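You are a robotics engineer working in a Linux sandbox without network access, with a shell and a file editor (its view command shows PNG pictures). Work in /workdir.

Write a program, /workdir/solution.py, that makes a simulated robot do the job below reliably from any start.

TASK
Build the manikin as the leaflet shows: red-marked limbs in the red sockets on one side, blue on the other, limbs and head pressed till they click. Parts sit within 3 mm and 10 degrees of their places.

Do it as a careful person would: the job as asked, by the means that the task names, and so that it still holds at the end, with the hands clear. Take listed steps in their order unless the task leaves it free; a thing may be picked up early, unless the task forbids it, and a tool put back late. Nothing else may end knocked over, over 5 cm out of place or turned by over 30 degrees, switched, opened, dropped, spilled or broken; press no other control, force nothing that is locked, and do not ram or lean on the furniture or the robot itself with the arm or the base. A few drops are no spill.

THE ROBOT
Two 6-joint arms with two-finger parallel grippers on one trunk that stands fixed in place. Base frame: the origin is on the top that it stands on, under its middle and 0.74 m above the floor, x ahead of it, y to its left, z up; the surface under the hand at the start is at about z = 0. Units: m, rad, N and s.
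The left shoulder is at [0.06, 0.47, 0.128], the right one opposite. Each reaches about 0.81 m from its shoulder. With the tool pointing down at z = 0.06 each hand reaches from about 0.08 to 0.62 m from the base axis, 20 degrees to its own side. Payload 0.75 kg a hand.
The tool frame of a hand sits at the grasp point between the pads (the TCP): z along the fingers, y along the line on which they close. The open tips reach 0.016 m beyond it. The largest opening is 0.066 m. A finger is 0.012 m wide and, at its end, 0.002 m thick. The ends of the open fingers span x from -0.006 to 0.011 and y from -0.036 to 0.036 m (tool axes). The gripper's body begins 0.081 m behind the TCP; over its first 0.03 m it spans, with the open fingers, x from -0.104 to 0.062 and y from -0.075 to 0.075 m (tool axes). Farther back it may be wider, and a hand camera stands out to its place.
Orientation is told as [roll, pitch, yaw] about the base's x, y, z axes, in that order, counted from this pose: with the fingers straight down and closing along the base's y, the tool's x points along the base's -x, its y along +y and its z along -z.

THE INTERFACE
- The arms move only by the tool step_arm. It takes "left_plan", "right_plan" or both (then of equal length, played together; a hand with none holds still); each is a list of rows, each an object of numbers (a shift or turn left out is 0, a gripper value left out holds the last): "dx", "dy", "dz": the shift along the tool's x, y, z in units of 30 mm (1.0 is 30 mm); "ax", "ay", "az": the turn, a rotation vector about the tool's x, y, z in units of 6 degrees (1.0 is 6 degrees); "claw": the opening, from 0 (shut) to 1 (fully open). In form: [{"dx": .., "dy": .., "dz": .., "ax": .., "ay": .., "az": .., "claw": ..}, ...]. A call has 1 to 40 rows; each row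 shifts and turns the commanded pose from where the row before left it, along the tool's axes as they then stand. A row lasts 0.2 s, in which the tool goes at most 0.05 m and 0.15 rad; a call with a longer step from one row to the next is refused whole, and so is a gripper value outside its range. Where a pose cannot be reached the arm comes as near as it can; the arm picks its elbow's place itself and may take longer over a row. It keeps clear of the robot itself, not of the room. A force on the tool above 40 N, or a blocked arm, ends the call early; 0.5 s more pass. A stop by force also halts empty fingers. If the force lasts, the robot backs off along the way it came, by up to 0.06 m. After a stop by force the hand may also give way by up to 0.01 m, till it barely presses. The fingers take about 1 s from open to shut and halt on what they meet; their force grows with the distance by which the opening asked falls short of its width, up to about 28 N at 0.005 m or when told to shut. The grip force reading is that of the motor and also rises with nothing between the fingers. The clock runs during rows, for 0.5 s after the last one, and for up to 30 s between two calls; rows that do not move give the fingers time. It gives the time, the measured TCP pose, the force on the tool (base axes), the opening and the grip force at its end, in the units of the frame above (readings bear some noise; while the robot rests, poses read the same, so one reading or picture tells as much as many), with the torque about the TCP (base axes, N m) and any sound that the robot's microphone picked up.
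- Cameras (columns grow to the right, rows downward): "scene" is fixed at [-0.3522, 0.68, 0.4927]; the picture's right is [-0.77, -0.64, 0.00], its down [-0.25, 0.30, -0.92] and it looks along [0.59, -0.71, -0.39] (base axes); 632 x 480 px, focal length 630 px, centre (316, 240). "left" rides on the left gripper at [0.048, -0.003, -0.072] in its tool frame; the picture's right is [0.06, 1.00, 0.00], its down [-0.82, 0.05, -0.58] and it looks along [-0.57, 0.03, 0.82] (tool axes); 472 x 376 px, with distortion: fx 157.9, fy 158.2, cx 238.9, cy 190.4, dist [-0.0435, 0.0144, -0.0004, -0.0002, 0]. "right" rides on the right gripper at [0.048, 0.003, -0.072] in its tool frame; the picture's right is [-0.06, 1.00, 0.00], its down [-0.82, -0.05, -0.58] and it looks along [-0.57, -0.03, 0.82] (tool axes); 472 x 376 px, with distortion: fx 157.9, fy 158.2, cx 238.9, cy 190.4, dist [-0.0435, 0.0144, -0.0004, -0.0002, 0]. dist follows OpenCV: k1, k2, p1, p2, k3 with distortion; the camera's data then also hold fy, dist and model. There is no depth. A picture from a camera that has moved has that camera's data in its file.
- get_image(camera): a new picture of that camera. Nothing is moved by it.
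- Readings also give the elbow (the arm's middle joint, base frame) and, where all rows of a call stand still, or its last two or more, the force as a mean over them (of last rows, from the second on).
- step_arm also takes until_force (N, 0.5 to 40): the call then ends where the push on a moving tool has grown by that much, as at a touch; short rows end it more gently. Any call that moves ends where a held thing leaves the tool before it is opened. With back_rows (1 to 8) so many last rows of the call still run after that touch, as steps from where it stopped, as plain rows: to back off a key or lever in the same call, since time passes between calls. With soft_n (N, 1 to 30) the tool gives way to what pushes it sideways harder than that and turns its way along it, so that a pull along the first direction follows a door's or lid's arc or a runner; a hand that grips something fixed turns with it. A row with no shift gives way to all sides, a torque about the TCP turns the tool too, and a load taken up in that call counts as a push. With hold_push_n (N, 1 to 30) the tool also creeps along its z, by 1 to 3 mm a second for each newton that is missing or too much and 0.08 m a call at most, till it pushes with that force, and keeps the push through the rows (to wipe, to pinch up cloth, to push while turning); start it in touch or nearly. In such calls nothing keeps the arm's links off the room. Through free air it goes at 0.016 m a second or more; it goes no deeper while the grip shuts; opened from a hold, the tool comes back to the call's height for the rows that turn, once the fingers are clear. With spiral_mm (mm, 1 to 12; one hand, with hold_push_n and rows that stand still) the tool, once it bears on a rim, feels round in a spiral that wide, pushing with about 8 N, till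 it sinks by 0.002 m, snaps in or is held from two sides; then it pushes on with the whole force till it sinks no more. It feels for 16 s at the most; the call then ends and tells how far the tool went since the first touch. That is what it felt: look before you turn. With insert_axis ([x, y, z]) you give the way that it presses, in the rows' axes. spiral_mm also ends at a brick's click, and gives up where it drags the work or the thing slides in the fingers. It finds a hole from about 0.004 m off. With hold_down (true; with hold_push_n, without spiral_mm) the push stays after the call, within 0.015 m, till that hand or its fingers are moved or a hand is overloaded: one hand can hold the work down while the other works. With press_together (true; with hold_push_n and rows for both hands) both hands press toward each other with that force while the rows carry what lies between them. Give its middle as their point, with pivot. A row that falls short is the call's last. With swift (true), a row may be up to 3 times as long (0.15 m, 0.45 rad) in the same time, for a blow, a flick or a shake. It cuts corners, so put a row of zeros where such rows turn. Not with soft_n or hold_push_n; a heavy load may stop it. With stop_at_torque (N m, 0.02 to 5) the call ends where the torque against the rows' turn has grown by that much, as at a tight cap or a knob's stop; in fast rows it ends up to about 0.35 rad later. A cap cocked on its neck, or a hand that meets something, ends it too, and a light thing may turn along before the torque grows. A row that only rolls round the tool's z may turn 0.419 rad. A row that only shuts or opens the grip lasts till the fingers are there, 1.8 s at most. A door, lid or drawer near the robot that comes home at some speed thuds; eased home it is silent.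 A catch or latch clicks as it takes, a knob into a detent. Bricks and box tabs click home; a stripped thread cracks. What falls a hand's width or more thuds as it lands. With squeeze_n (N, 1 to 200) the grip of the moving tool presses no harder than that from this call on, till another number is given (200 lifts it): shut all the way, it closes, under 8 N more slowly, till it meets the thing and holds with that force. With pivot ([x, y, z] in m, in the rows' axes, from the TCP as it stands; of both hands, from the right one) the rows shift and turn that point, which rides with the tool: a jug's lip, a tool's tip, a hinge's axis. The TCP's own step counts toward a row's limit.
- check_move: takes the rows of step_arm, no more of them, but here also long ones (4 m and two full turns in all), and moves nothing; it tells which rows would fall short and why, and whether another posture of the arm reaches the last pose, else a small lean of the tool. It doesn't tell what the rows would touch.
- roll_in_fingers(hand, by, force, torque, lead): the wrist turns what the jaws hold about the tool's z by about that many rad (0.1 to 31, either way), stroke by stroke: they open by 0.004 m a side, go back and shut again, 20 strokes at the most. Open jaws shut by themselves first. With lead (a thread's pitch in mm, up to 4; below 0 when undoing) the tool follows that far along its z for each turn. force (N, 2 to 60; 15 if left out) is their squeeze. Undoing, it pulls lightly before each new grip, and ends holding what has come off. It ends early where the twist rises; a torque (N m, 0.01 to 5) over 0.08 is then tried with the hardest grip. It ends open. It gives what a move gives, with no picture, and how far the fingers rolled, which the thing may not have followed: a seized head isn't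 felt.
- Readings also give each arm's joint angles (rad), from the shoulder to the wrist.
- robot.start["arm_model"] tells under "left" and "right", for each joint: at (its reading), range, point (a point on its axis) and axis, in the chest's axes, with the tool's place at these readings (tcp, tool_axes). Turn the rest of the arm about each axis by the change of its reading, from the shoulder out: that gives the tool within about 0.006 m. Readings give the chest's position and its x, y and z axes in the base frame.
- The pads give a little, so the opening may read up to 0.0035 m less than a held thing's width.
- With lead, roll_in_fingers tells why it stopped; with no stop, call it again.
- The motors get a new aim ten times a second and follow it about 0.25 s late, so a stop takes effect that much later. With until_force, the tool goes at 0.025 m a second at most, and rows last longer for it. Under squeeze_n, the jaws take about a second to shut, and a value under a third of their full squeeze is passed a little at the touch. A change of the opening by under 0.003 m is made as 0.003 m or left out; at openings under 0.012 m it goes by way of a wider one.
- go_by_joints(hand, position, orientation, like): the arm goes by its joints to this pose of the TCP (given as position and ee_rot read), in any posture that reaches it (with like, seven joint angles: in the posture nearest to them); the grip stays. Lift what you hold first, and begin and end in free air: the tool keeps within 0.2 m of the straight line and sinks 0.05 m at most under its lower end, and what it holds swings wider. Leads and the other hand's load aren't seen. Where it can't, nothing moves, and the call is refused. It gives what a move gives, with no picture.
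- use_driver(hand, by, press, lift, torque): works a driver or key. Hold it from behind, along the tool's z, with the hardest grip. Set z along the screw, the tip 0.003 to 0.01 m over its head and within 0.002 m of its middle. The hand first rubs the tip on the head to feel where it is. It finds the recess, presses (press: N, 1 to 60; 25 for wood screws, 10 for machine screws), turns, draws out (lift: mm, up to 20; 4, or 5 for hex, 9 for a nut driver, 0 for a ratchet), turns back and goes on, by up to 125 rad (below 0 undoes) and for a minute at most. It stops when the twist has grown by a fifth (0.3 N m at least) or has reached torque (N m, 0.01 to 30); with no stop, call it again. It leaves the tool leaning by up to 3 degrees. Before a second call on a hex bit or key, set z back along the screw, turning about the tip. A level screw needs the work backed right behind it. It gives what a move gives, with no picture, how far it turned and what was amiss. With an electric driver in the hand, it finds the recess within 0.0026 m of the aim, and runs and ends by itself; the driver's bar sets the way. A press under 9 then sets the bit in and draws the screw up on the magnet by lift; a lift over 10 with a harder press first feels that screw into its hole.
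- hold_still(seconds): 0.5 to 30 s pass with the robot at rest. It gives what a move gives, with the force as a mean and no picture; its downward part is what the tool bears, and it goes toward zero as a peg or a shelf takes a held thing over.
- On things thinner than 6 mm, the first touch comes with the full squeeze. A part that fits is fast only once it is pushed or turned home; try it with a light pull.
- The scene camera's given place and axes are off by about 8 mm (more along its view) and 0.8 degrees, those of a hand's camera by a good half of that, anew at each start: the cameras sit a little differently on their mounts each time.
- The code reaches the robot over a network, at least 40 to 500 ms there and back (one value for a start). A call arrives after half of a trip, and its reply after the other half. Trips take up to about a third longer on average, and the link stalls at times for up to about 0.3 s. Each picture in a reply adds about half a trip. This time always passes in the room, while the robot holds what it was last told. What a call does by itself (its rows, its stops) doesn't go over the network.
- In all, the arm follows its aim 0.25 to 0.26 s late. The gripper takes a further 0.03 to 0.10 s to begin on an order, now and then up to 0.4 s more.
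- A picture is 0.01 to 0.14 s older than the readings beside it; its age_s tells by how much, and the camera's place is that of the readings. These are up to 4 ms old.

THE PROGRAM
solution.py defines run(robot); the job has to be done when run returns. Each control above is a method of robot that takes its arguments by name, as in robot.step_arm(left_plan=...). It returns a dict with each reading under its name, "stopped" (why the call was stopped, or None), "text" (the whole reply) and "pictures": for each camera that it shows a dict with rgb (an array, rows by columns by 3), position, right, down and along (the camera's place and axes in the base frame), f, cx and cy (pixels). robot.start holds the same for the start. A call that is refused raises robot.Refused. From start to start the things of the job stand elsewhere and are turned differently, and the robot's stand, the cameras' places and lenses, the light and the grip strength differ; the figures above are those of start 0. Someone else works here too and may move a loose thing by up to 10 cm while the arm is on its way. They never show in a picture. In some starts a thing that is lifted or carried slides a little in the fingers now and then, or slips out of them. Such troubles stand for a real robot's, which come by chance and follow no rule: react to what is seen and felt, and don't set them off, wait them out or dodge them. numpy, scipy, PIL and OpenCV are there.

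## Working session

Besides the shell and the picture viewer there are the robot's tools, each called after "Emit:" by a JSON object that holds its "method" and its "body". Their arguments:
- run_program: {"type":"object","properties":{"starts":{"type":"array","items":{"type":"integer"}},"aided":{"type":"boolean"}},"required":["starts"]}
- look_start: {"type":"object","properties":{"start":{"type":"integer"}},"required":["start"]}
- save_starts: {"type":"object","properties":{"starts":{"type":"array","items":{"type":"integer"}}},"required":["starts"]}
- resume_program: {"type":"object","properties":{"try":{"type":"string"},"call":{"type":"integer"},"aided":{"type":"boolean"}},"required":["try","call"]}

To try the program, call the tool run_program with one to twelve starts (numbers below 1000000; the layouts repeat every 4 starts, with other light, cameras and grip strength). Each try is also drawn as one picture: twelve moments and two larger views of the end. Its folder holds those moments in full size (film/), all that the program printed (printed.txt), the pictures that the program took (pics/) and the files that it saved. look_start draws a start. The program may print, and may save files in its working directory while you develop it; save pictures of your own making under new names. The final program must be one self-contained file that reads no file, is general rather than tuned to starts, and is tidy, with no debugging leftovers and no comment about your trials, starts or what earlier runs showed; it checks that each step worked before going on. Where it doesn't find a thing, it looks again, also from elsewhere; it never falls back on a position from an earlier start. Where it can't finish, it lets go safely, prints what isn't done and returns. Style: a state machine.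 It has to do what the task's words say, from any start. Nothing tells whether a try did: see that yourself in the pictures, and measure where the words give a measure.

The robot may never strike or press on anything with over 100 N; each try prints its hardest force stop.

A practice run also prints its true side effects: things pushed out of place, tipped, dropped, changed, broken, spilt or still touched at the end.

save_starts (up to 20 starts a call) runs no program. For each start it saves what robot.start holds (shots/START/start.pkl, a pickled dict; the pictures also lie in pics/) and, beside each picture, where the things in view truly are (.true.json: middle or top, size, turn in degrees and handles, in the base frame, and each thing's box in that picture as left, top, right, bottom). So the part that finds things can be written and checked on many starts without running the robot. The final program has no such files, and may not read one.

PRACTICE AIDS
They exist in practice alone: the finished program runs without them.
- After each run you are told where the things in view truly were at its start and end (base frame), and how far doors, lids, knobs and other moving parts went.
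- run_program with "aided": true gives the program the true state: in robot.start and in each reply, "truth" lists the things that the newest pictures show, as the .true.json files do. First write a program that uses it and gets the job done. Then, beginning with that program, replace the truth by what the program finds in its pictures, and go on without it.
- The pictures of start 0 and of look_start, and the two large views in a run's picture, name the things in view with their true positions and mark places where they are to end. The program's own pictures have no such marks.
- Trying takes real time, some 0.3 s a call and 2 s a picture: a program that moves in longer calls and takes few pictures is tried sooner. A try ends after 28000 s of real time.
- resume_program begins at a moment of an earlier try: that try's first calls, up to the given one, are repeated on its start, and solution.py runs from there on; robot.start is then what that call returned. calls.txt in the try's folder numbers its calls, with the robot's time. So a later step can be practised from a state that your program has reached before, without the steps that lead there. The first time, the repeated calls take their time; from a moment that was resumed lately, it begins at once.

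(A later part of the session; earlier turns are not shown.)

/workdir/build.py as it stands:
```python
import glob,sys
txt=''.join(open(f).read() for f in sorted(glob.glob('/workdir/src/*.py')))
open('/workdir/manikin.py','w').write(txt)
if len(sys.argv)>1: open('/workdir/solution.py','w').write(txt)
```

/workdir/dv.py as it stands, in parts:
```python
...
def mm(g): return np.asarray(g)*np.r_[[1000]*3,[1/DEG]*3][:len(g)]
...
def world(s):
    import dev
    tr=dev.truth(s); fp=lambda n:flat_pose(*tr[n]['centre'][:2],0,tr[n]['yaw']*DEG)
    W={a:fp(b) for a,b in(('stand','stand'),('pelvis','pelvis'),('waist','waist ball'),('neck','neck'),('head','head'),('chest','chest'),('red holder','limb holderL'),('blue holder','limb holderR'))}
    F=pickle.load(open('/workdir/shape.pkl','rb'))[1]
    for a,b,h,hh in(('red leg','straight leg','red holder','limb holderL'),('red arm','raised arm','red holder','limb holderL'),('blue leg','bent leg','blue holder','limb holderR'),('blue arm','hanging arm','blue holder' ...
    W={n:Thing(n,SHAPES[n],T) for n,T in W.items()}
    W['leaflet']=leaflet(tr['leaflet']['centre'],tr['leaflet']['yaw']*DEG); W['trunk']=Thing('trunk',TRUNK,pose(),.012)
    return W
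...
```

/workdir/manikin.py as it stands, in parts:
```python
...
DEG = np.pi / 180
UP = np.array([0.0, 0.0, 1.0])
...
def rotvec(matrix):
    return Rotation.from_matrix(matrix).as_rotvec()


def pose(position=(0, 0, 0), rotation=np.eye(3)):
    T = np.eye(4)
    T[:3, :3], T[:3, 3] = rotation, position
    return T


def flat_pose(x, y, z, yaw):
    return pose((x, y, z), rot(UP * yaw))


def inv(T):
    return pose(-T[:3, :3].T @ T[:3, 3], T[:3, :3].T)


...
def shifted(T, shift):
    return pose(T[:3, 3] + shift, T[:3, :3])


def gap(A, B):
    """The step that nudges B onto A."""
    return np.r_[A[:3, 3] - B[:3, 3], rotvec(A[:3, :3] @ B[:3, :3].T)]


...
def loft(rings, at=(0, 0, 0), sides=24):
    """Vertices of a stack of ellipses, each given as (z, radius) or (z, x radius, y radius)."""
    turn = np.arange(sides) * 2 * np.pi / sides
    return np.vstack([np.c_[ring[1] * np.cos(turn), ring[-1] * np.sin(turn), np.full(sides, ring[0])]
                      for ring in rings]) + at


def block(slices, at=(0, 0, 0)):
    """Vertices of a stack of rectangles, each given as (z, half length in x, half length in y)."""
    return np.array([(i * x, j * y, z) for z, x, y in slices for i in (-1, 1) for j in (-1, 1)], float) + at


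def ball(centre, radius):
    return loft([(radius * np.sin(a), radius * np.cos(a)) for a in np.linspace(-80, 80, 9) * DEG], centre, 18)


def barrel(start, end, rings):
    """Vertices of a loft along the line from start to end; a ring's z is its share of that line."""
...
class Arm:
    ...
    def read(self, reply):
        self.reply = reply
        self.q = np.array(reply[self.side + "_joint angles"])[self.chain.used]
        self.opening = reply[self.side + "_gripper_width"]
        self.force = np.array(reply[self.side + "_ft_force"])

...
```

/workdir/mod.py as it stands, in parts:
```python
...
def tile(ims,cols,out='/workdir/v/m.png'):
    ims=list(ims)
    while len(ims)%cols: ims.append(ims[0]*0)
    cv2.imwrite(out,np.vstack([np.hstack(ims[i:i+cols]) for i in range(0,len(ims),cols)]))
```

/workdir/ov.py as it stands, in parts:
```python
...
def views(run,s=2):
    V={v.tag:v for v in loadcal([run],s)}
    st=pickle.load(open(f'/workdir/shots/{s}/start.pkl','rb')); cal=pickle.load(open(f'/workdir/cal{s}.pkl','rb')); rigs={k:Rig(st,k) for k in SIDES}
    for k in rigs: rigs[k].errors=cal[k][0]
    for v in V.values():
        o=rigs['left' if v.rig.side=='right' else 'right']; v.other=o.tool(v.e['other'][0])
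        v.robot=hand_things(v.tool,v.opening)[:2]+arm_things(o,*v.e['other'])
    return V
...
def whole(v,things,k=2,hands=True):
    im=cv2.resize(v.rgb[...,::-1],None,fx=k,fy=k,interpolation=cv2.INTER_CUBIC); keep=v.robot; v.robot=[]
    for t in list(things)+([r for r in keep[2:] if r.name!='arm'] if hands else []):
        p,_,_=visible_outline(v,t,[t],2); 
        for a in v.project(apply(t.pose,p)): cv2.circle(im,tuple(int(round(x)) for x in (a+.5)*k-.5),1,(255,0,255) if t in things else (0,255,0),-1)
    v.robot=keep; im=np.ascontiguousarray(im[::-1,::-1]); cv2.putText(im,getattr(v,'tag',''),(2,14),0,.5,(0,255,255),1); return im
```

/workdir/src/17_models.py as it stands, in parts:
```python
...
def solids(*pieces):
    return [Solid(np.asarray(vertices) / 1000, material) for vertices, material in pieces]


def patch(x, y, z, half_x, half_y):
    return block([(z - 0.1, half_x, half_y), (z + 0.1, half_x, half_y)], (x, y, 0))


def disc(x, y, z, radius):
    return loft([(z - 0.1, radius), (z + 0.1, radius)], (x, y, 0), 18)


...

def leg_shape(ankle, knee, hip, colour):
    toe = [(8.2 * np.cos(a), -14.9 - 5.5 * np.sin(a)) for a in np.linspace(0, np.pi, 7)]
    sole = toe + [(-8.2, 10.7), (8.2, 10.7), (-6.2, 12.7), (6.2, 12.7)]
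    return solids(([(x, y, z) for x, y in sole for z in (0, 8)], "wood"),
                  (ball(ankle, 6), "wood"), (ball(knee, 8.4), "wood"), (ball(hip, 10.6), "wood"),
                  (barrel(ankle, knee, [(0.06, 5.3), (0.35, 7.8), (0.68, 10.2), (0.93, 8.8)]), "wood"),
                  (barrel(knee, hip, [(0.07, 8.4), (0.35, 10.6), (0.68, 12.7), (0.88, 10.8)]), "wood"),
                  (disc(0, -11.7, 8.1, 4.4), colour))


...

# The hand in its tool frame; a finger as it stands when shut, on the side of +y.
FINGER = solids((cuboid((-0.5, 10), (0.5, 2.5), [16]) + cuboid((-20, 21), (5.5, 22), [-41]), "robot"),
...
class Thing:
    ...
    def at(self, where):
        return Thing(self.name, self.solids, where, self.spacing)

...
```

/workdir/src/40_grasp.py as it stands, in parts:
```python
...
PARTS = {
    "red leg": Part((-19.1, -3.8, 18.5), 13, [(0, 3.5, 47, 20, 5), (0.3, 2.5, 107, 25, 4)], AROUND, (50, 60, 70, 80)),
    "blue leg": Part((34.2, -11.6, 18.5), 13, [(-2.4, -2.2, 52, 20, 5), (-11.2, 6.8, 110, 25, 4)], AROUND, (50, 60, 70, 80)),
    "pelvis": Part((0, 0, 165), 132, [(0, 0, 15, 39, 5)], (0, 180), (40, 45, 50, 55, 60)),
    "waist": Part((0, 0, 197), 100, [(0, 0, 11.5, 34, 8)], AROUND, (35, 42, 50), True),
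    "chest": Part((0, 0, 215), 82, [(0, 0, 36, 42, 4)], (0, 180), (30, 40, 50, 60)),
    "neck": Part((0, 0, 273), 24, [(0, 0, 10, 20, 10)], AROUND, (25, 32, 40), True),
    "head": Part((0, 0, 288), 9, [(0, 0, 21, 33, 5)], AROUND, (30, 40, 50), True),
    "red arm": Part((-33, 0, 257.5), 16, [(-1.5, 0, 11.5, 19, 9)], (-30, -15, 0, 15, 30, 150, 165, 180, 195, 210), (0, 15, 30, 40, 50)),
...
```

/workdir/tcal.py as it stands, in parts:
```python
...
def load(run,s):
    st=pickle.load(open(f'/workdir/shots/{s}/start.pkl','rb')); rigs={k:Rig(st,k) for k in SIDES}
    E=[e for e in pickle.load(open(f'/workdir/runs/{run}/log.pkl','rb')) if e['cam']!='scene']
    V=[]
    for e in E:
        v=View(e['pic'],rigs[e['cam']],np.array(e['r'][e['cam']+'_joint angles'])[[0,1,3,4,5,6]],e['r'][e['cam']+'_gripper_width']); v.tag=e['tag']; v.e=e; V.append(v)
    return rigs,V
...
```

```bash
cd /workdir && cat dev.py mod.py ov.py gp.py fake.py solution.py tcal.py; ls runs; ls start0/pics; cat shots/2/pics/*scene.true.json | head -120
```

```text
from kin import *
import pickle, json
np.set_printoptions(precision=4,suppress=True,linewidth=200)
def P(x,y,z,head=0,tilt=0,roll=0): return pose([x,y,z],aim(head,tilt,roll))
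class Arm:
    def __init__(s,robot,side,log):
        s.robot=robot;s.side=side;s.log=log
        s.ch=Chain(robot.start if 'arm_model' in robot.start else pickle.load(open('/workdir/shots/0/start.pkl','rb')),side)
        s.r=robot.start
        s.cmd=read_pose(robot.start,side); s.cmd[:3,:3]=rot([0,-0.017*0,0])@s.cmd[:3,:3]
    def rows(s,T,step=0.04,turn=0.13):
        D=inv(s.cmd)@T
        n=max(1,int(np.ceil(max(np.linalg.norm(D[:3,3])/step,np.linalg.norm(rvec(D[:3,:3]))/turn))))
        W=[between(s.cmd,T,i/n) for i in range(n+1)]
        s.cmd=T.copy()
        return [row(a,b) for a,b in zip(W,W[1:])]
    def go(s,*Ts,step=0.04,turn=0.13,claw=None,**kw):
        rows=[]
        for T in Ts: rows+=s.rows(T,step,turn)
        if claw is not None: rows[0]['claw']=claw
        for i in range(0,len(rows),40):
            s.r=s.robot.step_arm(**{s.side+'_plan':rows[i:i+40]},**kw)
        D=s.T[:3,3]-s.cmd[:3,3]
        print(s.side,'t',s.r['time'],'at',s.T[:3,3],'err',D*1000,np.degrees(rvec(s.T[:3,:3]@s.cmd[:3,:3].T)),'F',s.r[s.side+'_ft_force'],'w',s.r[s.side+'_gripper_width'],s.r['stopped'])
        extra=[l for l in s.r['text'].split('\n') if not l.startswith(('left_','right_','time','chest',s.side+' joints allow'))]
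        if extra: print('   ',extra)
        return s.r
    @property
    def T(s): return read_pose(s.r,s.side)
    def claw(s,c,n=1,**kw):
        s.r=s.robot.step_arm(**{s.side+'_plan':[{'claw':c}]+[{}]*(n-1)},**kw)
        print('claw',s.r[s.side+'_gripper_width'],s.r[s.side+'_grasp_force'],s.r['stopped'])
    def snap(s,cam=None,tag=''):
        cam=cam or s.side
        g=s.robot.get_image(camera=cam)
        p=g['pictures'][cam]
        s.log.append(dict(cam=cam,tag=tag,pic=p,side=s.side,r={k:v for k,v in s.r.items() if k not in('pictures','arm_model')},cmd=s.cmd.copy(),truth=g.get('truth')))
        pickle.dump(s.log,open('log.pkl','wb'))
        return p
# ---- offline clearance
def spheres(ch,q):
    T,Pn,A=ch.fk(q,True); S=[]
    for a,b,r,n in((Pn[1],Pn[2],0.05,6),(Pn[2],Pn[4],0.045,8),(Pn[4],T[:3,3]-0.11*T[:3,2],0.04,3)):
        for t in np.linspace(0,1,n): S.append(np.r_[a+t*(b-a),r])
    L=[]
    for y in(-1,1):
        L+=[(0.002,y*0.036,0.010,0.006),(0.002,y*0.04,-0.01,0.01),(0,y*0.045,-0.03,0.014),(0,y*0.05,-0.055,0.02)]
    for y in(-0.06,-0.03,0,0.03,0.06):
        for x in(-0.03,0,0.03): L.append((x,y,-0.096,0.015))
    L+=[(0.047,0,-0.085,0.016),(-0.08,0,-0.105,0.026),(-0.06,0,-0.13,0.03)]
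    for x,y,z,r in L: S.append(np.r_[(T@[x,y,z,1])[:3],r])
    return np.array(S)
def truth(s):
    d={}
    for st in range(s%4,20,4):
      for c in ['scene','left','right']:
        for t in json.load(open(f'/workdir/shots/{st}/pics/000_{c}.true.json'))['things']:
            n=t['name'].replace('manikin ','')
            if n=='limb holder': n+='L' if t['centre'][1]>0 else 'R'
            d[n]=t
    return d
def box(p,c,size,yaw):
    l=np.abs((p-c)@rot([0,0,np.radians(yaw)]))-np.array(size)/2
    return np.linalg.norm(np.maximum(l,0),axis=1)+np.minimum(l.max(1),0)
def clearance(S,tr):
    p=S[:,:3];out={'table':p[:,2]}
    for n,t in tr.items():
        c=np.array(t['centre'])
        if n=='stand':
            out['rod']=box(p,c,[.008,.008,.297],0); out['base']=box(p,c*[1,1,0],[.14,.14,.04],0)
        elif n=='leaflet':
            l=(p-c*[1,1,0])@rot([0,0,np.radians(t['yaw'])])
            d=(-(l[:,1]+0.0965)*0.866+l[:,2]*0.5)
            out[n]=np.maximum.reduce([d,np.abs(l[:,0])-0.21,l[:,2]-0.265])
        elif n.startswith('limb'): out[n]=box(p,c*[1,1,0],[.15,.07,.04],t['yaw'])
        else: out[n]=box(p,c,t['size'],t['yaw'])
    k=min(out,key=lambda k:(out[k]-S[:,3]).min())
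    return (out[k]-S[:,3]).min(),k
def check(start,side,Ts,quiet=False):
    st=pickle.load(open(f'/workdir/shots/{start}/start.pkl','rb')); ch=Chain(st,side); q=read_q(st,side); A=read_pose(st,side); tr=truth(start)
    for i,T in enumerate(Ts):
        worst=(9,'')
        for t in np.linspace(0,1,16)[1:]:
            q2=ch.ik(between(A,T,t),q)
            if q2 is None: print(i,'IK FAIL',t); break
            q=q2; worst=min(worst,clearance(spheres(ch,q),tr))
        if not quiet or worst[0]<0.015: print(i,T[:3,3],'clear %.3f %s'%worst,q.round(2))
        A=T
def camat(side,eye,target,head=None):
    """tool pose whose camera is at eye with tool z parallel to eye->target"""
    d=np.array(target,float)-eye; 
    if head is None: head=np.degrees(np.arctan2(d[1],d[0]))
    h=np.radians(head); tilt=np.degrees(np.arctan2(d[0]*np.cos(h)+d[1]*np.sin(h),-d[2]))
    R=aim(head,tilt); return pose(np.array(eye)-R@[0.048,0,-0.072],R)
def sheet(run,tags,cols=4,scale=1.0,out='/workdir/v/m.png',flip=True,crop=None):
    import cv2
    log={e['tag']:e for e in pickle.load(open(f'/workdir/runs/{run}/log.pkl','rb'))}
    ims=[]
    for t in (tags or [k for k in log if k]):
        im=log[t]['pic']['rgb'][...,::-1]
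        if crop: im=im[crop[1]:crop[3],crop[0]:crop[2]]
        if flip and log[t]['cam']!='scene': im=im[::-1,::-1]
        im=cv2.resize(np.ascontiguousarray(im),None,fx=scale,fy=scale,interpolation=cv2.INTER_CUBIC)
        cv2.putText(im,t,(4,16),0,0.6,(0,255,255),2); ims.append(im)
    while len(ims)%cols: ims.append(ims[0]*0)
    cv2.imwrite(out,np.vstack([np.hstack(ims[i:i+cols]) for i in range(0,len(ims),cols)]))
from tcal import *
import dev
def loadcal(runs,s=2):
    cal=pickle.load(open(f'/workdir/cal{s}.pkl','rb')); out=[]
    for run in runs:
        rigs,V=load(run,s)
        for k,r in rigs.items(): r.errors=cal[k][0]
        for v in V: v.place()
        out+=V
    return out
def look(v,target,half,n=400,grid=None,up=UP):
    """virtual pinhole view centred on target, half = half width in m at the target"""
    z=unit(np.array(target)-v.pose[:3,3]); x=unit(np.cross(z,up)); y=np.cross(z,x)
    return plane(v,target,x,y,half,half,n/2/half,grid)
def plane(v,o,ex,ey,hx,hy,ppm,grid=None):
    a,b=np.meshgrid((np.arange(int(2*hx*ppm))+.5)/ppm-hx,(np.arange(int(2*hy*ppm))+.5)/ppm-hy)
    p=v.project(np.array(o)+a[...,None]*ex+b[...,None]*ey).astype(np.float32)
    im=cv2.remap(v.rgb[...,::-1].copy(),p[...,0],p[...,1],cv2.INTER_CUBIC)
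    if grid: drawgrid(im,hx,hy,ppm,grid)
    cv2.putText(im,getattr(v,'tag',''),(2,12),0,.45,(0,255,255),1)
    return im
def drawgrid(im,hx,hy,ppm,grid):
    for i in range(-30,31):
        for j in range(-30,31):
            cv2.circle(im,(int((hx+i*grid)*ppm),int((hy+j*grid)*ppm)),1 if i and j else 2,(255,255,0) if i%5 and j%5 else (255,0,255),-1)
def tile(ims,cols,out='/workdir/v/m.png'):
    ims=list(ims)
    while len(ims)%cols: ims.append(ims[0]*0)
    cv2.imwrite(out,np.vstack([np.hstack(ims[i:i+cols]) for i in range(0,len(ims),cols)]))
from mod import *
import dv
from dv import mm,world,grasp
def views(run,s=2):
    V={v.tag:v for v in loadcal([run],s)}
    st=pickle.load(open(f'/workdir/shots/{s}/start.pkl','rb')); cal=pickle.load(open(f'/workdir/cal{s}.pkl','rb')); rigs={k:Rig(st,k) for k in SIDES}
    for k in rigs: rigs[k].errors=cal[k][0]
    for v in V.values():
        o=rigs['left' if v.rig.side=='right' else 'right']; v.other=o.tool(v.e['other'][0])
        v.robot=hand_things(v.tool,v.opening)[:2]+arm_things(o,*v.e['other'])
    return V
def over(v,things,c,half,size=400,scene=()):
    im=look(v,c,half,size)
    for t in things:
        p,_,_=visible_outline(v,t,list(things)+list(scene),1.5); X=apply(t.pose,p)-v.pose[:3,3]
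        z=unit(c-v.pose[:3,3]);x=unit(np.cross(z,UP));y=np.cross(z,x);k=norm(c-v.pose[:3,3])/(X@z)*size/2/half
        for a,b in zip(X@x*k+size/2,X@y*k+size/2):
            if 1<=a<size and 0<=b<size: im[int(b),int(a)-1:int(a)+1]=(255,0,255)
    return im
def whole(v,things,k=2,hands=True):
    im=cv2.resize(v.rgb[...,::-1],None,fx=k,fy=k,interpolation=cv2.INTER_CUBIC); keep=v.robot; v.robot=[]
    for t in list(things)+([r for r in keep[2:] if r.name!='arm'] if hands else []):
        p,_,_=visible_outline(v,t,[t],2); 
        for a in v.project(apply(t.pose,p)): cv2.circle(im,tuple(int(round(x)) for x in (a+.5)*k-.5),1,(255,0,255) if t in things else (0,255,0),-1)
    v.robot=keep; im=np.ascontiguousarray(im[::-1,::-1]); cv2.putText(im,getattr(v,'tag',''),(2,14),0,.5,(0,255,255),1); return im
from dv import *
def options(W,rig,name):
    part=PARTS[name]; others=[t for n,t in W.items() if n!=name]; place=W['stand'].pose@part.place
    bare=Room(rig,others); r1=(Room(rig,others+[W[name]]),bare); r2=(Room(rig,others+[W[name].at(place)]),bare); out=[]
    for G,w in part.grasps():
        a=clear_way(picking(r1,W[name],G,w)); b=clear_way(placing(r2,place,part.rise,G,w))
        out.append((a[0],b[0],round(bearing(-G[:3,0]+G[:3,2])/DEG),round(np.arccos(min(1,-G[2,2]))/DEG),round(G[2,3]*1000),G,w,a[1],b[1]))
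    return out
if __name__=='__main__':
  for s in range(4):
    st=pickle.load(open(f'shots/{s}/start.pkl','rb')); W=world(s); print('layout',s)
    for name,part in PARTS.items():
        for side in SIDES:
            o=options(W,Rig(st,side),name)
            if part.round:
                t=[(tl,max(x[0] for x in o if x[3]==tl),max(x[1] for x in o if x[3]==tl)) for tl in sorted({x[3] for x in o})]
                if max(min(x[1:]) for x in t)>0: print(' ',name,side,' '.join('t%d:%.0f/%.0f'%(a,b*1e3,c*1e3) for a,b,c in t))
            else:
                o=sorted([x for x in o if min(x[:2])>0],key=lambda x:-min(x[:2]))
                if o: print(' ',name,side,len(o),' '.join('h%d,t%d,z%d:%.0f/%.0f'%(*x[2:5],x[0]*1e3,x[1]*1e3) for x in o[:5]))
        W[name]=W[name].at(W['stand'].pose@part.place)
# kinematic stand-in for the robot, to check plans without running them
from dv import *
import importlib
class Fake:
    class Refused(Exception): pass
    def __init__(s,n):
        s.start=pickle.load(open(f'/workdir/shots/{n}/start.pkl','rb')); s.r={k:v for k,v in s.start.items() if k not in('pictures','arm_model')}; s.calls=s.pics=0
    def get_image(s,camera): s.pics+=1; return dict(pictures=s.start['pictures'])
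def follow(self,path,**kw):
    f=FK; self.q=path[-1]; f.calls+=1; f.r['time']+=.2*len(path)+1; f.r[self.side+'_joint angles']=list(np.insert(self.q,2,0)); self.reply=f.r; return True
def grip(self,o,**kw): self.opening=max(o,.02); FK.r[self.side+'_gripper_width']=self.opening
Arm.follow=follow; Arm.grip=grip; Arm.send=lambda *a,**k:True
os.makedirs('/tmp/fake',exist_ok=True); os.chdir('/tmp/fake'); FK=Fake(int(sys.argv[1])); t=time.time()
import solution; solution.run(FK); print(FK.calls,FK.pics,FK.r['time'],time.time()-t,file=sys.stderr)
import sys; sys.path.insert(0,'/workdir')
from dv import *
def run(robot):
    d=Exp(robot,2); l,r,W=d.l,d.r,d.W
    d.go(r,shifted(r.tool,UP*.03)); d.go(l,shifted(l.tool,UP*.1))
    A=range(0,360,15)
    for a,n,c,w,cnt,dist in[(r,'neck',[grasp((0,0,10),10,h,20) for h in A],.02,5,.122),(r,'head',[grasp((0,0,21),9,h,30) for h in A],.033,7,.122),
        (l,'waist',[grasp((0,0,11),9,h,25) for h in A],.034,5,.122),(l,'chest',[grasp((0,0,34),7,h,t) for h in(0,180) for t in(0,15,30)],.042,8,.135),
        (r,'pelvis',[grasp((0,0,16),7,h,t) for h in(0,180) for t in(0,15,30,45)],.039,6,.122),
        (r,'blue leg',[grasp((-11.2,6.8,110),8,h,t) for h in A for t in(60,75)],.025,10,.125),(l,'red leg',[grasp((.3,2.5,107),8,h,t) for h in A for t in(60,75)],.025,10,.125),
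        (r,'blue arm',[grasp((52.8,.9,-17),8,h,t) for h in(180,) for t in(30,50,70)],.014,10,.12),(l,'red arm',[grasp((-54,.3,46),8,h,t) for h in A for t in(60,75)],.014,10,.12)]:
        G,way=bestpick(d,a,n,c,w); d.pickq=way[-1]; T=take(d,a,n,G,way,w); portrait(d,a,n,cnt,dist); putback(d,a,n,T,w); d.park(a)
from manikin import *
import pickle,time,sys
np.set_printoptions(precision=2,suppress=True,linewidth=200)
def load(run,s):
    st=pickle.load(open(f'/workdir/shots/{s}/start.pkl','rb')); rigs={k:Rig(st,k) for k in SIDES}
    E=[e for e in pickle.load(open(f'/workdir/runs/{run}/log.pkl','rb')) if e['cam']!='scene']
    V=[]
    for e in E:
        v=View(e['pic'],rigs[e['cam']],np.array(e['r'][e['cam']+'_joint angles'])[[0,1,3,4,5,6]],e['r'][e['cam']+'_gripper_width']); v.tag=e['tag']; v.e=e; V.append(v)
    return rigs,V
def show(rigs):
    for r in rigs.values(): print('  ',r.errors[:6]/DEG,r.errors[6:9]*1000,r.errors[9:]/DEG)
if __name__=='__main__':
  for run,s in(('005_start2',2),('005_start6',6)):
    rigs,V=load(run,s); t=time.time()
    print(np.std([gap(v.rig.chain.forward(v.q)[0],pose(v.e['r'][v.rig.side+'_position'],Rotation.from_euler('xyz',v.e['r'][v.rig.side+'_ee_rot']).as_matrix()@TOOL_DOWN)) for v in V],0)*1000)
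    print(calibrate(V,list(rigs.values())),time.time()-t); show(rigs); ref=[(v.pose,v.tool) for v in V]
    pickle.dump({k:(r.errors,r.told_mount) for k,r in rigs.items()},open(f'cal{s}.pkl','wb'))
    for sub in(slice(0,None,4),slice(1,None,4),slice(2,None,4),slice(3,None,3)):
        for r in rigs.values(): r.errors=np.zeros(12)
        for v in V: v.place()
        t=time.time(); n=calibrate(V[sub],list(rigs.values()))
        for v in V: v.place()
        D=np.array([np.r_[gap(v.pose,a),gap(v.tool,b)[:3]] for v,(a,b) in zip(V,ref)])
        print(n,'%.1fs'%(time.time()-t),'cam mm',np.sqrt((D[:,:3]**2).mean(0))*1000,'deg',np.sqrt((D[:,3:6]**2).mean(0))/DEG,'tcp',np.sqrt((D[:,6:]**2).mean(0))*1000)
002_start1
003_start2
004_start2
005_start2
005_start6
006_start2
007_start2
008_start2
009_start2
010_start2
000_left.json
000_left.png
000_right.json
000_right.png
000_scene.json
000_scene.png
{"time_s": 0.0, "things": [{"name": "manikin stand", "centre": [0.24, -0.018, 0.149], "size": [0.14, 0.14, 0.297], "yaw": -97.0, "tilt": 0, "foot_top_z": [0.0, 0.297], "box": [263, 142, 335, 308]}, {"name": "manikin pelvis", "centre": [0.111, -0.026, 0.016], "size": [0.064, 0.04, 0.032], "yaw": -107.0, "tilt": 0, "foot_top_z": [0.0, 0.032], "box": [240, 297, 265, 326]}, {"name": "manikin waist ball", "centre": [0.105, 0.062, 0.009], "size": [0.034, 0.034, 0.018], "yaw": -103.0, "tilt": 0, "foot_top_z": [0.0, 0.018], "box": [210, 292, 228, 307]}, {"name": "manikin chest", "centre": [0.016, 0.186, 0.029], "size": [0.086, 0.043, 0.058], "yaw": -102.0, "tilt": 0, "foot_top_z": [0.0, 0.058], "box": [126, 270, 153, 305]}, {"name": "manikin neck", "centre": [0.025, -0.164, 0.008], "size": [0.02, 0.02, 0.015], "yaw": -94.0, "tilt": 0, "foot_top_z": [0.0, 0.015], "box": [264, 358, 277, 372]},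 {"name": "straight manikin leg", "centre": [0.206, 0.203, 0.084], "size": [0.025, 0.035, 0.153], "yaw": -107.0, "tilt": 0, "foot_top_z": [0.008, 0.161], "box": [206, 194, 222, 260]}, {"name": "bent manikin leg", "centre": [0.232, -0.179, 0.084], "size": [0.035, 0.043, 0.153], "yaw": -103.0, "tilt": 3, "foot_top_z": [0.007, 0.161], "box": [355, 234, 373, 318]}, {"name": "raised manikin arm", "centre": [0.242, 0.313, 0.15], "size": [0.074, 0.02, 0.119], "yaw": -107.0, "tilt": 2, "foot_top_z": [0.089, 0.211], "box": [181, 156, 201, 209]}, {"name": "hanging manikin arm", "centre": [0.197, -0.297, 0.07], "size": [0.067, 0.032, 0.109], "yaw": -103.0, "tilt": 2, "foot_top_z": [0.014, 0.126], "box": [395, 279, 427, 355]}, {"name": "manikin head", "centre": [0.032, -0.23, 0.02], "size": [0.032, 0.032, 0.04], "yaw": -91.0, "tilt": 0, "foot_top_z": [0.0, 0.04], "box": [293, 360, 315, 388]}, {"name": "limb holder", "centre": [0.222, 0.245, 0.053], "size": [0.15, 0.07, 0.105], "yaw": -107.0, "tilt": 0, "foot_top_z": [0.0, 0.105], "box": [181, 206, 236, 274]}, {"name": "limb holder", "centre": [0.218, -0.235, 0.053], "size": [0.15, 0.07, 0.105], "yaw": -103.0, "tilt": 0, "foot_top_z": [0.0, 0.105], "box": [339, 288, 423, 362]}, {"name": "leaflet", "centre": [0.443, 0.067, 0.133], "size": [0.42, 0.193, 0.265], "yaw": -92.0, "tilt": 0, "foot_top_z": [0.0, 0.265], "box": [244, 117, 436, 292]}]}
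```

View /workdir/start0/pics/000_scene.png

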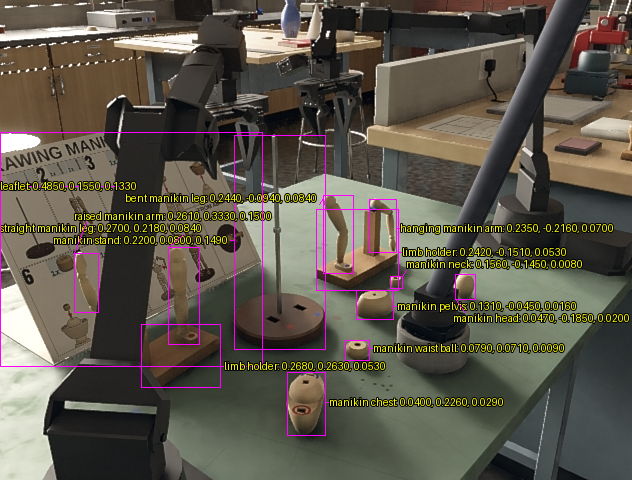

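```bash
cd /workdir && cat fitshape.py && python3 -c "
import pickle,numpy as np
np.set_printoptions(precision=2,suppress=True,linewidth=200)
p,F=pickle.load(open('shape2.pkl','rb'))[:2]
for k,v in p.items(): print(k,np.array(v))
from manikin import *
for k,v in F.items():
    if not k[-1].isdigit(): print(k,v[:3,3]*1000,rotvec(v[:3,:3])/DEG)
"; cat runs/009_start2/out.txt | cut -c1-220; cat runs/009_start2/calls.txt | head -50
```

```text
from ov import *
import shp,os,copy,scipy.sparse as sp
W0=world(2); names=[n for n in W0 if n in SHAPES]
pose0={n:W0[n].pose for n in names}; V=[]
for v in loadcal(['007_start2','004_start2']):
    if not v.tag.startswith(('g','own','c0')): v.robot=hand_things(v.tool,v.opening)[:2]; v.inst=[(n,n,pose()) for n in names]; V.append(v)
for t,v in views('010_start2').items():
    n=t.rstrip('0123456789'); own=n.endswith('own'); n=n[:-3] if own else n
    if n=='blue arm' and (own or int(t[8:])>4): continue
    v.inst=[(n+'@',n,v.tool if own else v.other)]; pose0.setdefault(n+'@',v.e.get('H')); V.append(v)
for t,v in views('009_start2').items():
    v.inst=[(n,n,pose()) for n in names if n!='blue leg']; v.tag='9'+t; V.append(v)
    if t=='shut': pose0['blue leg@9']=nudged(inv(v.tool)@W0['blue leg'].pose,np.zeros(6))
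    if t not in('pre','open','shut'): v.inst.append(('blue leg@9','blue leg',v.tool if v.rig.side=='right' else v.other))
P=copy.deepcopy(shp.P0); poses=copy.deepcopy(pose0)
def solids_now(): return {n:[Solid(v,m) for v,m in s] for n,s in shp.shapes(P).items()}
if os.path.exists('shape2.pkl') and 'fresh' not in sys.argv:
    P1,poses,corr=pickle.load(open('shape2.pkl','rb')); P.update({k:v for k,v in P1.items() if k in P and len(v)==len(P[k])})
    for v in V: v.pose=corr.get(v.tag,v.pose)
else:
    S=solids_now()
    for i in poses:
        if '@' in i:
            n=i.split('@')[0]; t=Thing(n,S[n],poses[i]); sg=[(v,c,[]) for v in V for j,_,c in v.inst if j==i]
            for k in range(2): t.pose,s,c=fit(t,sg,np.r_[[.002]*3,[4*DEG]*3],apply(inv(t.pose),(0,0,0)))
            print(i,mm(gap(t.pose,poses[i])),s); poses[i]=t.pose
for i in poses:
    if '@' in i: pose0[i]=poses[i]
keys=[(k,i) for k in P for i in range(len(P[k]))]; insts=list(poses)
def step(width,free):
    S=solids_now(); base=shp.shapes(P); dV={}
    for j,(k,i) in enumerate(keys):
        Q=copy.deepcopy(P);Q[k][i]+=.01; S2=shp.shapes(Q)
        for n in names:
            for si,((a,_),(b,_)) in enumerate(zip(base[n],S2[n])):
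                if np.abs(a-b).max()>1e-9: dV.setdefault((n,si),[]).append((j,(b-a)/.01))
    nk=len(keys); N=nk+6*len(insts)+6*len(V); Js=[];R=[];W=[];who=[]
    for vi,v in enumerate(V):
        TH=[Thing(n,S[n],c@poses[i]) for i,n,c in v.inst]
        for (i,n,car),t in zip(v.inst,TH):
            c=apply(t.pose,t.solids[-1].middle)
            if norm(c-v.pose[:3,3])>.3 or not v.contains(c,-100): continue
            p,nr,idx=visible_outline(v,t,TH)
            if len(p)<8: continue
            X=apply(t.pose,p); mats=np.array([s.material for s in t.solids])[idx]
            px,ac,off,mer=find_edges(v,X,nr@t.pose[:3,:3].T,mats,int(3*width+1)); d,w=pick_edges(off,mer,np.zeros(len(p)),width)
            G=np.stack([((v.project(X+1e-6*e)-px)*ac).sum(1)*1e6 for e in np.eye(3)],1); Gl=G@t.pose[:3,:3]
            Jm=np.zeros((len(p),N))
            for si in set(idx):
                m=idx==si; s=t.solids[si]; a,b=s.vertices[s.edges[:,0]],s.vertices[s.edges[:,1]]
                u=np.clip((((p[m][:,None]-a)*(b-a)).sum(2))/((b-a)**2).sum(1),0,1); e=norm(a+u[...,None]*(b-a)-p[m][:,None]).argmin(1); u=u[np.arange(m.sum()),e][:,None]
                for j,dv in dV.get((n,si),[]): Jm[m,j]=((dv[s.edges[e,0]]*(1-u)+dv[s.edges[e,1]]*u)*Gl[m]).sum(1)
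            o=nk+6*insts.index(i); Jm[:,o:o+3]=G@car[:3,:3];Jm[:,o+3:o+6]=np.cross(X-t.pose[:3,3],G)@car[:3,:3]
            o=nk+6*len(insts)+6*vi; Jm[:,o:o+3]=-G;Jm[:,o+3:o+6]=-np.cross(X-v.pose[:3,3],G)
            Js.append(sp.csr_matrix(Jm));R.append(d);W.append(w);who+=[i]*len(d)
    Jm=sp.vstack(Js);R=np.concatenate(R);W=np.concatenate(W);who=np.array(who)
    def ps(n): return [.003]*3+[4*DEG]*3 if '@' in n else [.002]*3+[2*DEG]*3 if 'arm' in n or 'leg' in n else [.002,.002,.0015]+[.05*DEG]*2+[2*DEG]
    sig=np.r_[[2 if free else .01]*nk,np.concatenate([ps(n) for n in insts]),np.concatenate([[.001 if '@' in v.inst[0][0] else .0006]*3+[.12*DEG]*3 for v in V])]
    cur=np.r_[[(P[k][i]-shp.P0[k][i])*free for k,i in keys],np.concatenate([gap(poses[n],pose0[n]) for n in insts]),np.concatenate([gap(v.pose,v.tool@v.rig.mount()) for v in V])]
    H=(Jm.T@sp.diags(W/.7**2)@Jm).toarray()+np.diag(sig**-2.); x=np.linalg.solve(H,Jm.T@(W*R)/.7**2-cur/sig**2)
    for j,(k,i) in enumerate(keys): P[k][i]+=x[j]
    for ni,n in enumerate(insts): poses[n]=nudged(poses[n],x[nk+6*ni:nk+6*ni+6])
    for vi,v in enumerate(V): v.pose=nudged(v.pose,x[nk+6*len(insts)+6*vi:][:6])
    return ' '.join('%s %.2f/%.2f'%(n,W[who==n].mean(),np.sqrt((W*R*R)[who==n].sum()/W[who==n].sum())) for n in insts)
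if __name__=='__main__':
    for a in sys.argv[1].split(','): o=step(abs(float(a)),float(a)>0)
    print(o)
    pickle.dump((P,poses,{v.tag:v.pose for v in V}),open('shape2.pkl','wb'))
    for k in P: print(k,np.round(P[k],1).tolist(),end='; ')
    for n in('red leg','blue leg','red arm','blue arm'): print('\n',n,mm(gap(inv(poses[n.split()[0]+' holder'])@poses[n],pose())),end='')
    print('\nz',{n:round(poses[n][2,3]*1000,1) for n in names})
    print('\nviews',mm(np.sqrt((np.array([gap(v.pose,v.tool@v.rig.mount()) for v in V])**2).mean(0))),'stand',mm(gap(poses['stand'],pose())))
foot [ 8.5  14.03 19.96  8.7   6.77  5.59]
lpeg [ 5.14  9.   12.11]
fdot [-11.07   4.41]
legballs [ 6.61  8.5  10.86]
shin [ 5.98  8.52 10.13  8.48]
thigh [ 8.65 10.92 12.72 10.79]
sleg [  0.03   5.88  14.64   0.36   2.85  72.12   0.75   3.52 127.94]
bleg [ -0.1    6.21  15.33  -4.3   -6.36  74.48 -15.66  12.87 128.38]
armballs [9.46 6.44 5.  ]
cuff [6.95 4.81]
apeg [ 3.31  3.93 14.54]
upper [7.07 8.14 7.31 5.89]
fore [5.95 7.32 6.41 4.55]
hand [3.91 4.25 6.92 6.96 3.14 3.25]
rarm [ -2.    -0.75   9.82 -50.33  -0.32  30.83 -60.91   0.08  76.68 -58.59  -0.41 103.51]
harm [  8.48  -1.7    9.6   52.72   1.12 -17.    48.9  -10.09 -63.51  46.16 -17.3  -88.85]
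base [69.89 14.86 17.69 66.93]
rod [  2.49 294.39   1.04   3.24]
sock [-19.43  -4.48  34.05 -12.62   4.81   8.75]
dots [-18.78 -37.75  33.78 -45.9    4.96]
collar [152.59 158.55   5.69]
pelvis [28.13 18.   32.26 20.17 31.03 19.35 23.79 14.85]
pelvisz [ 4.54 17.62 31.41]
sq [2.31]
rd [3.19]
waist [13.43 16.64 17.3  16.48]
neck [ 8.55  9.89 10.08  9.09 13.6 ]
head [10.34 13.45 15.77 16.44 14.75 10.33  2.38 39.94]
chest [25.3  12.64 33.82 17.21 40.08 20.62 43.35 21.51]
chestz [41.26 56.23]
dome [20.77 20.67 21.02 19.6  18.11 16.75  9.13  9.85]
csock [33.09  2.79  3.74  9.94]
holder [ 18.58   8.77  11.87  39.9  103.15]
stand [239.29 -16.34   1.45] [ -0.14   0.25 -96.51]
pelvis [110.41 -24.61  -0.55] [  -0.      0.03 -107.4 ]
waist [104.76  63.2    0.98] [  -0.01    0.01 -103.96]
neck [  24.98 -162.11    0.83] [ -0.     0.   -94.19]
head [  31.41 -228.69    1.33] [ -0.     0.   -91.35]
chest [ 15.72 185.87   2.02] [  -0.01    0.02 -102.01]
red holder [220.38 245.95   1.71] [  -0.01    0.04 -106.76]
blue holder [ 217.13 -233.01    0.96] [  -0.06   -0.01 -103.1 ]
red leg [207.56 202.95  20.11] [  -0.6     0.25 -106.25]
red arm [233.23 284.17 104.93] [  -1.43   -0.54 -106.08]
blue leg [ 227.48 -189.12   19.96] [  -2.58   -1.97 -103.05]
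blue arm [ 208.62 -272.36  104.69] [   0.55    1.22 -104.55]
neck@ [10.95 -1.67 14.11] [  41.72 -159.32   -7.75]
head@ [16.52 -2.21 23.2 ] [  47.38 -144.25  -12.05]
waist@ [12.61 -1.94 15.63] [  -1.57 -155.66    0.17]
chest@ [ 3.85 -0.67 38.06] [  0.16 179.9   -0.07]
pelvis@ [10.2  -2.64 18.83] [-172.4     0.25   46.15]
blue leg@ [104.74  -3.57  51.55] [106.38 -76.32 -58.61]
red leg@ [97.17 -1.66 56.94] [  63.35 -107.19  -36.23]
blue arm@ [-43.93  -0.04  26.63] [164.91  -2.44 -55.81]
red arm@ [16.01  0.02 75.86] [  -0.72 -119.83   -0.8 ]
go r t 1.6 at [ 336.753  -455.356   357.3067] [-0.1655  0.017  -0.1318  0.0027  0.2304  0.115 ] F [-7.8  0.1 -7. ] w 0.0661 0.1 
go l t 3.9 at [394.0718 470.7517 301.4617] [ 0.8137 -0.017  -0.5593 -0.0034  0.0572  0.0454] F [-8.9 -0.6 -5.9] w 0.0661 0.1 
0.008142238040329396
travel2 r t 12.1 at [ 189.1328 -196.7302   99.4574] [ 0.9393 -0.8227 -1.4977 -0.2259  0.0523 -0.0829] F [ 0.8 -7.2  1.3] w 0.038 0.0 
go r t 14.7 at [ 224.4196 -183.6734   78.0754] [-0.9759  2.1128  0.4913  0.477  -0.1378  0.2697] F [-1.  -2.6  3.4] w 0.038 0.1 
    fine [-0.1068  0.1334 -1.0327 -0.2523  0.2288 -0.15  ]
    fine [ 0.6059  0.6174  0.1776 -0.0217 -0.2498  0.0437]
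    fine [ 0.1322 -0.9928  0.435   0.234   0.1922 -0.3769]
shut r t 19.5 at [ 225.1873 -187.1793   77.5748] [-0.2082 -1.3931 -0.0093 -0.0224  0.361  -0.3363] F [-1.3  4.5  0.2] w 0.018 30.9 
   T {'name': 'bent manikin leg', 'centre': [0.232, -0.184, 0.085], 'yaw': -101.0, 'tilt': 2, 'foot_top_z': [0.008, 0.162]}
go r t 22.6 at [ 226.1278 -187.5306  118.4625] [ 0.7323 -1.7444  0.8784 -0.2689 -0.0706  0.0697] F [ 0.4  0.1 -4.8] w 0.0177 31.1 
   T {'name': 'bent manikin leg', 'centre': [0.232, -0.185, 0.125], 'yaw': -100.0, 'tilt': 2, 'foot_top_z': [0.048, 0.202]}
travel1 r t 25.4 at [219.7169 -48.0816 127.5181] [-0.3129  0.6442 -0.0957  0.2045 -0.0076  0.0682] F [ 0.1 -9.   0.9] w 0.0177 31.3 
   T {'name': 'bent manikin leg', 'centre': [0.225, -0.045, 0.135], 'yaw': -94.0, 'tilt': 6, 'foot_top_z': [0.057, 0.213]}
spy1 l t 34.1 at [237.1735  22.4103 126.0935] [ 1.1683  0.2978  0.0035 -0.1591 -0.0556  0.2941] F [ 1.1 -0.9  3.9] w 0.0661 0.0 
spy3 l t 44.1 at [194.756   -1.4677  89.5355] [-1.7655 -0.1769  0.6531  0.0766  0.1126 -0.3888] F [-0.1  5.7  5.3] w 0.0661 0.0 
spy3 l t 62.2 at [234.4817  21.7729 129.0162] [-1.4446 -0.3917  3.0513 -0.4556 -0.2855  0.0729] F [-0.2  0.4  3.5] w 0.0661 0.0 
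go r t 65.6 at [220.3219 -50.4388  94.8554] [ 0.292  -1.7132 -0.7585 -0.0683 -0.0662 -0.3602] F [ 0.  -2.1  1. ] w 0.0177 31.1 
    fine [ 0.1588 -0.5535 -1.3922 -0.2119 -0.2821  0.0782]
    fine [-0.6584 -0.4563 -2.1911 -0.616   0.2314  0.0023]
    fine [-0.0602  2.3942 -0.4529  0.1692 -0.0633  0.5313]
    fine [ 1.1644  0.1709  1.1557  0.2272 -0.2372 -0.2376]
    fine [-0.4711 -0.7685 -0.7198 -0.1565  0.4742  0.0671]
    fine [ 1.1562 -0.9284  1.6925  0.1364 -0.2761 -0.1795]
   T {'name': 'manikin stand', 'centre': [0.24, -0.018, 0.149], 'yaw': -97.0, 'tilt': 0, 'foot_top_z': [0.0, 0.297]}
   T {'name': 'bent manikin leg', 'centre': [0.226, -0.046, 0.105], 'yaw': -93.0, 'tilt': 6, 'foot_top_z': [0.027, 0.183]}
1 1.6 s step_arm
2 3.9 s step_arm
3 5.4 s step_arm
4 12.1 s step_arm
5 12.2 s get_image
6 14.7 s step_arm
7 15.7 s step_arm
8 16.8 s step_arm
9 17.8 s step_arm
10 18.0 s get_image
11 19.5 s step_arm
12 19.7 s get_image
13 22.6 s step_arm
14 22.8 s get_image
15 25.4 s step_arm
16 25.5 s get_image
17 34.1 s step_arm
18 34.9 s step_arm
19 35.1 s get_image
20 44.1 s step_arm
21 44.9 s step_arm
22 45.1 s get_image
23 56.2 s step_arm
24 62.2 s step_arm
25 63.1 s step_arm
26 63.2 s get_image
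27 65.6 s step_arm
28 66.6 s step_arm
29 67.7 s step_arm
30 68.8 s step_arm
31 69.8 s step_arm
32 70.9 s step_arm
33 71.9 s step_arm
34 72.1 s get_image
35 72.3 s get_image
```

```bash
cd /workdir && python3 - <<'E'
s=open('src/17_models.py').read()
a=s.index('def leg_shape'); b=s.index('# The hand in its tool frame')
new='''def peg(half_x, half_y, length):
    return block([(0, half_x, half_y), (1 - length, half_x, half_y), (-length, half_x - 1, half_y - 1)])


def foot():
    turns = np.linspace(0, np.pi / 2, 4)
    return [(side * (8.5 - radius + (radius - inset) * np.cos(a)), y + way * (radius - inset) * np.sin(a), z)
            for y, way, radius in ((-13.2, -1, 6.8), (8.4, 1, 5.6)) for side in (-1, 1) for a in turns
            for z, inset in ((0, 1.2), (1.2, 0), (7.5, 0), (8.7, 1.2))]


def leg_shape(ankle, knee, hip, colour):
    return solids((peg(5.1, 9, 12), "wood"), (foot(), "wood"),
                  (ball(ankle, 6.6), "wood"), (ball(knee, 8.5), "wood"), (ball(hip, 10.9), "wood"),
                  (barrel(ankle, knee, [(0.06, 6), (0.35, 8.5), (0.68, 10.1), (0.92, 8.5)]), "wood"),
                  (barrel(knee, hip, [(0.08, 8.6), (0.35, 10.9), (0.68, 12.7), (0.88, 10.8)]), "wood"),
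                  (disc(0, -11.1, 8.8, 4.4), colour))


def arm_shape(shoulder, elbow, wrist, tip, colour):
    return solids((peg(3.3, 3.9, 14.5), "wood"), (loft([(0, 6.9), (4.8, 6.9)], sides=18), colour),
                  (ball(shoulder, 9.5), "wood"), (ball(elbow, 6.4), "wood"), (ball(wrist, 5), "wood"),
                  (barrel(shoulder, elbow, [(0.15, 7.1), (0.38, 8.1), (0.65, 7.3), (0.93, 5.9)]), "wood"),
                  (barrel(elbow, wrist, [(0.07, 5.9), (0.3, 7.3), (0.62, 6.4), (0.94, 4.6)]), "wood"),
                  (barrel(wrist, tip, [(0.1, 4.1), (0.45, 6.9), (1, 3.2)]), "wood"))


def holder_shape(post):
    return solids((block([(0, 75, 35), (20, 75, 35)]), "holder"),
                  (block([(20, 8.8, 11.9), (105, 8.8, 11.9)], (post, 0, 0)), "holder"))


SHAPES = {
    "stand": solids((loft([(0, 69.9), (16.5, 69.9), (19.5, 66.9)], sides=48), "base"),
                    (loft([(19.5, 3.2), (154, 3.2)], sides=12), "metal"),
                    (loft([(154, 5.7), (160, 5.7)], sides=18), "metal"),
                    (block([(160, 2.5, 2.5), (295, 2.5, 2.5), (297, 1.2, 1.2)]), "metal"),
                    (patch(-19.4, -4.5, 19.5, 4.8, 8.8), "hole"), (patch(34.1, -12.6, 19.5, 4.8, 8.8), "hole"),
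                    (disc(-18.8, -37.7, 19.5, 5), "red"), (disc(33.8, -45.9, 19.5, 5), "blue")),
    "red holder": holder_shape(-40),
    "blue holder": holder_shape(40),
    "red leg": leg_shape((0, 5.9, 14.6), (0.4, 2.9, 72.1), (0.7, 3.5, 127.9), "red"),
    "blue leg": leg_shape((-0.1, 6.2, 15.3), (-4.3, -6.4, 74.5), (-15.7, 12.9, 128.4), "blue"),
    "pelvis": solids((loft([(0, 28.1, 18), (4.5, 32.3, 20.2), (17.6, 31, 19.4), (32, 23.8, 14.8)]), "wood"),
                     (patch(0, 0, 32, 2.5, 2.5), "hole")),
    "waist": solids((loft([(0, 12.8), (4.7, 16.6), (9, 17.3), (13.3, 16.6), (18, 12.8)]), "wood"),
                    (disc(0, 0, 18, 3.3), "hole")),
    "chest": solids((loft([(0, 24.5, 12.2), (16, 33.8, 17.2), (30.5, 40.1, 20.6), (43, 43.4, 21.5)]), "wood"),
                    (loft([(43, 20.8, 20.7), (50, 21, 19.6), (55, 18.1, 16.7), (58, 9.1, 9.8)]), "wood"),
                    (disc(-33.1, 0, 43, 9.9), "red"), (disc(33.1, 0, 43, 9.9), "blue"), (patch(0, 0, 58, 2.5, 2.5), "hole")),
    "neck": solids((loft([(0, 8.3), (2.7, 9.9), (12.3, 10.1), (15, 8.8)]), "wood"), (disc(0, 0, 15, 3.3), "hole")),
    "head": solids((loft([(0, 10.3), (5, 13.4), (13, 15.8), (22, 16.4), (30, 14.8), (36, 10.3), (40, 2.4)]), "wood")),
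    "red arm": arm_shape((-2, -0.8, 9.8), (-50.3, -0.3, 30.8), (-60.9, 0.1, 76.7), (-58.6, -0.4, 103.5), "red"),
    "blue arm": arm_shape((8.5, -1.7, 9.6), (52.7, 1.1, -17), (48.9, -10.1, -63.5), (46.2, -17.3, -88.8), "blue"),
}

'''
open('src/17_models.py','w').write(s[:a]+new+s[b:])
s=open('src/40_grasp.py').read()
for x,y in (('(-19.1, -3.8, 18.5)','(-19.4, -4.5, 19.5)'),('(34.2, -11.6, 18.5)','(34.1, -12.6, 19.5)'),('(0, 0, 165)','(0, 0, 160)'),('(0, 0, 197)','(0, 0, 192)'),('(0, 0, 215)','(0, 0, 210)'),('(0, 0, 273)','(0, 0, 268)'),('(0, 0, 288)','(0, 0, 283)'),('257.5','253'),('132,','137,'),(', 100,',', 105,'),(', 82,',', 87,'),(', 24,',', 29,'),('283), 9,','283), 14,')):
    s=s.replace(x,y)
open('src/40_grasp.py','w').write(s)
s=open('dv.py').read()
s=s.replace("""    F=pickle.load(open('/workdir/shape.pkl','rb'))[1]
    for a,b,h,hh in""","""    F=pickle.load(open('/workdir/shape2.pkl','rb'))[1]
    for a,b,h,hh in""").replace("W[a]=W[h]@inv(F[hh])@F[b]","W[a]=shifted(W[h]@inv(F[h])@F[a],UP*F[h][2,3])")
s=s.replace("""        F=pickle.load(open('/workdir/shape.pkl','rb'))[1]
        if start==2: s.W['stand'].pose=F['stand']""","""        F=pickle.load(open('/workdir/shape2.pkl','rb'))[1]
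        if start==2: s.W['stand'].pose=flat_pose(*F['stand'][:2,3],0,-96.5*DEG)""")
open('dv.py','w').write(s)
s=open('mod.py').read()
s=s.replace("int(2*hx*ppm)","int(round(2*hx*ppm))").replace("int(2*hy*ppm)","int(round(2*hy*ppm))")
open('mod.py','w').write(s)
E
python3 build.py; export OMP_NUM_THREADS=1; cat > /tmp/a.py <<'E'
import sys; sys.path.insert(0,'/workdir')
from ov import *
V=views('009_start2'); W=world(2); print(list(V))
F=pickle.load(open('shape2.pkl','rb'))[1]; H=F['blue leg@9']; W['stand'].pose=flat_pose(*F['stand'][:2,3],0,-96.5*DEG)
ims=[]
for t,v in V.items():
    T=(v.tool if v.rig.side=='right' else v.other)@H
    th=[W['stand'],W['blue leg'].at(T)]
    ims.append(whole(v,th,k=1,hands=False))
tile(ims,4)
print(mm(gap(H,pose())))
E
python3 /tmp/a.py
```

```text
['pre', 'open', 'shut', 'lift', 'over', 'peg0', 'peg1', 'peg2', 'near', 'nearl']
[ 48.49   1.81  31.24 114.56 -67.71 -59.52]
```

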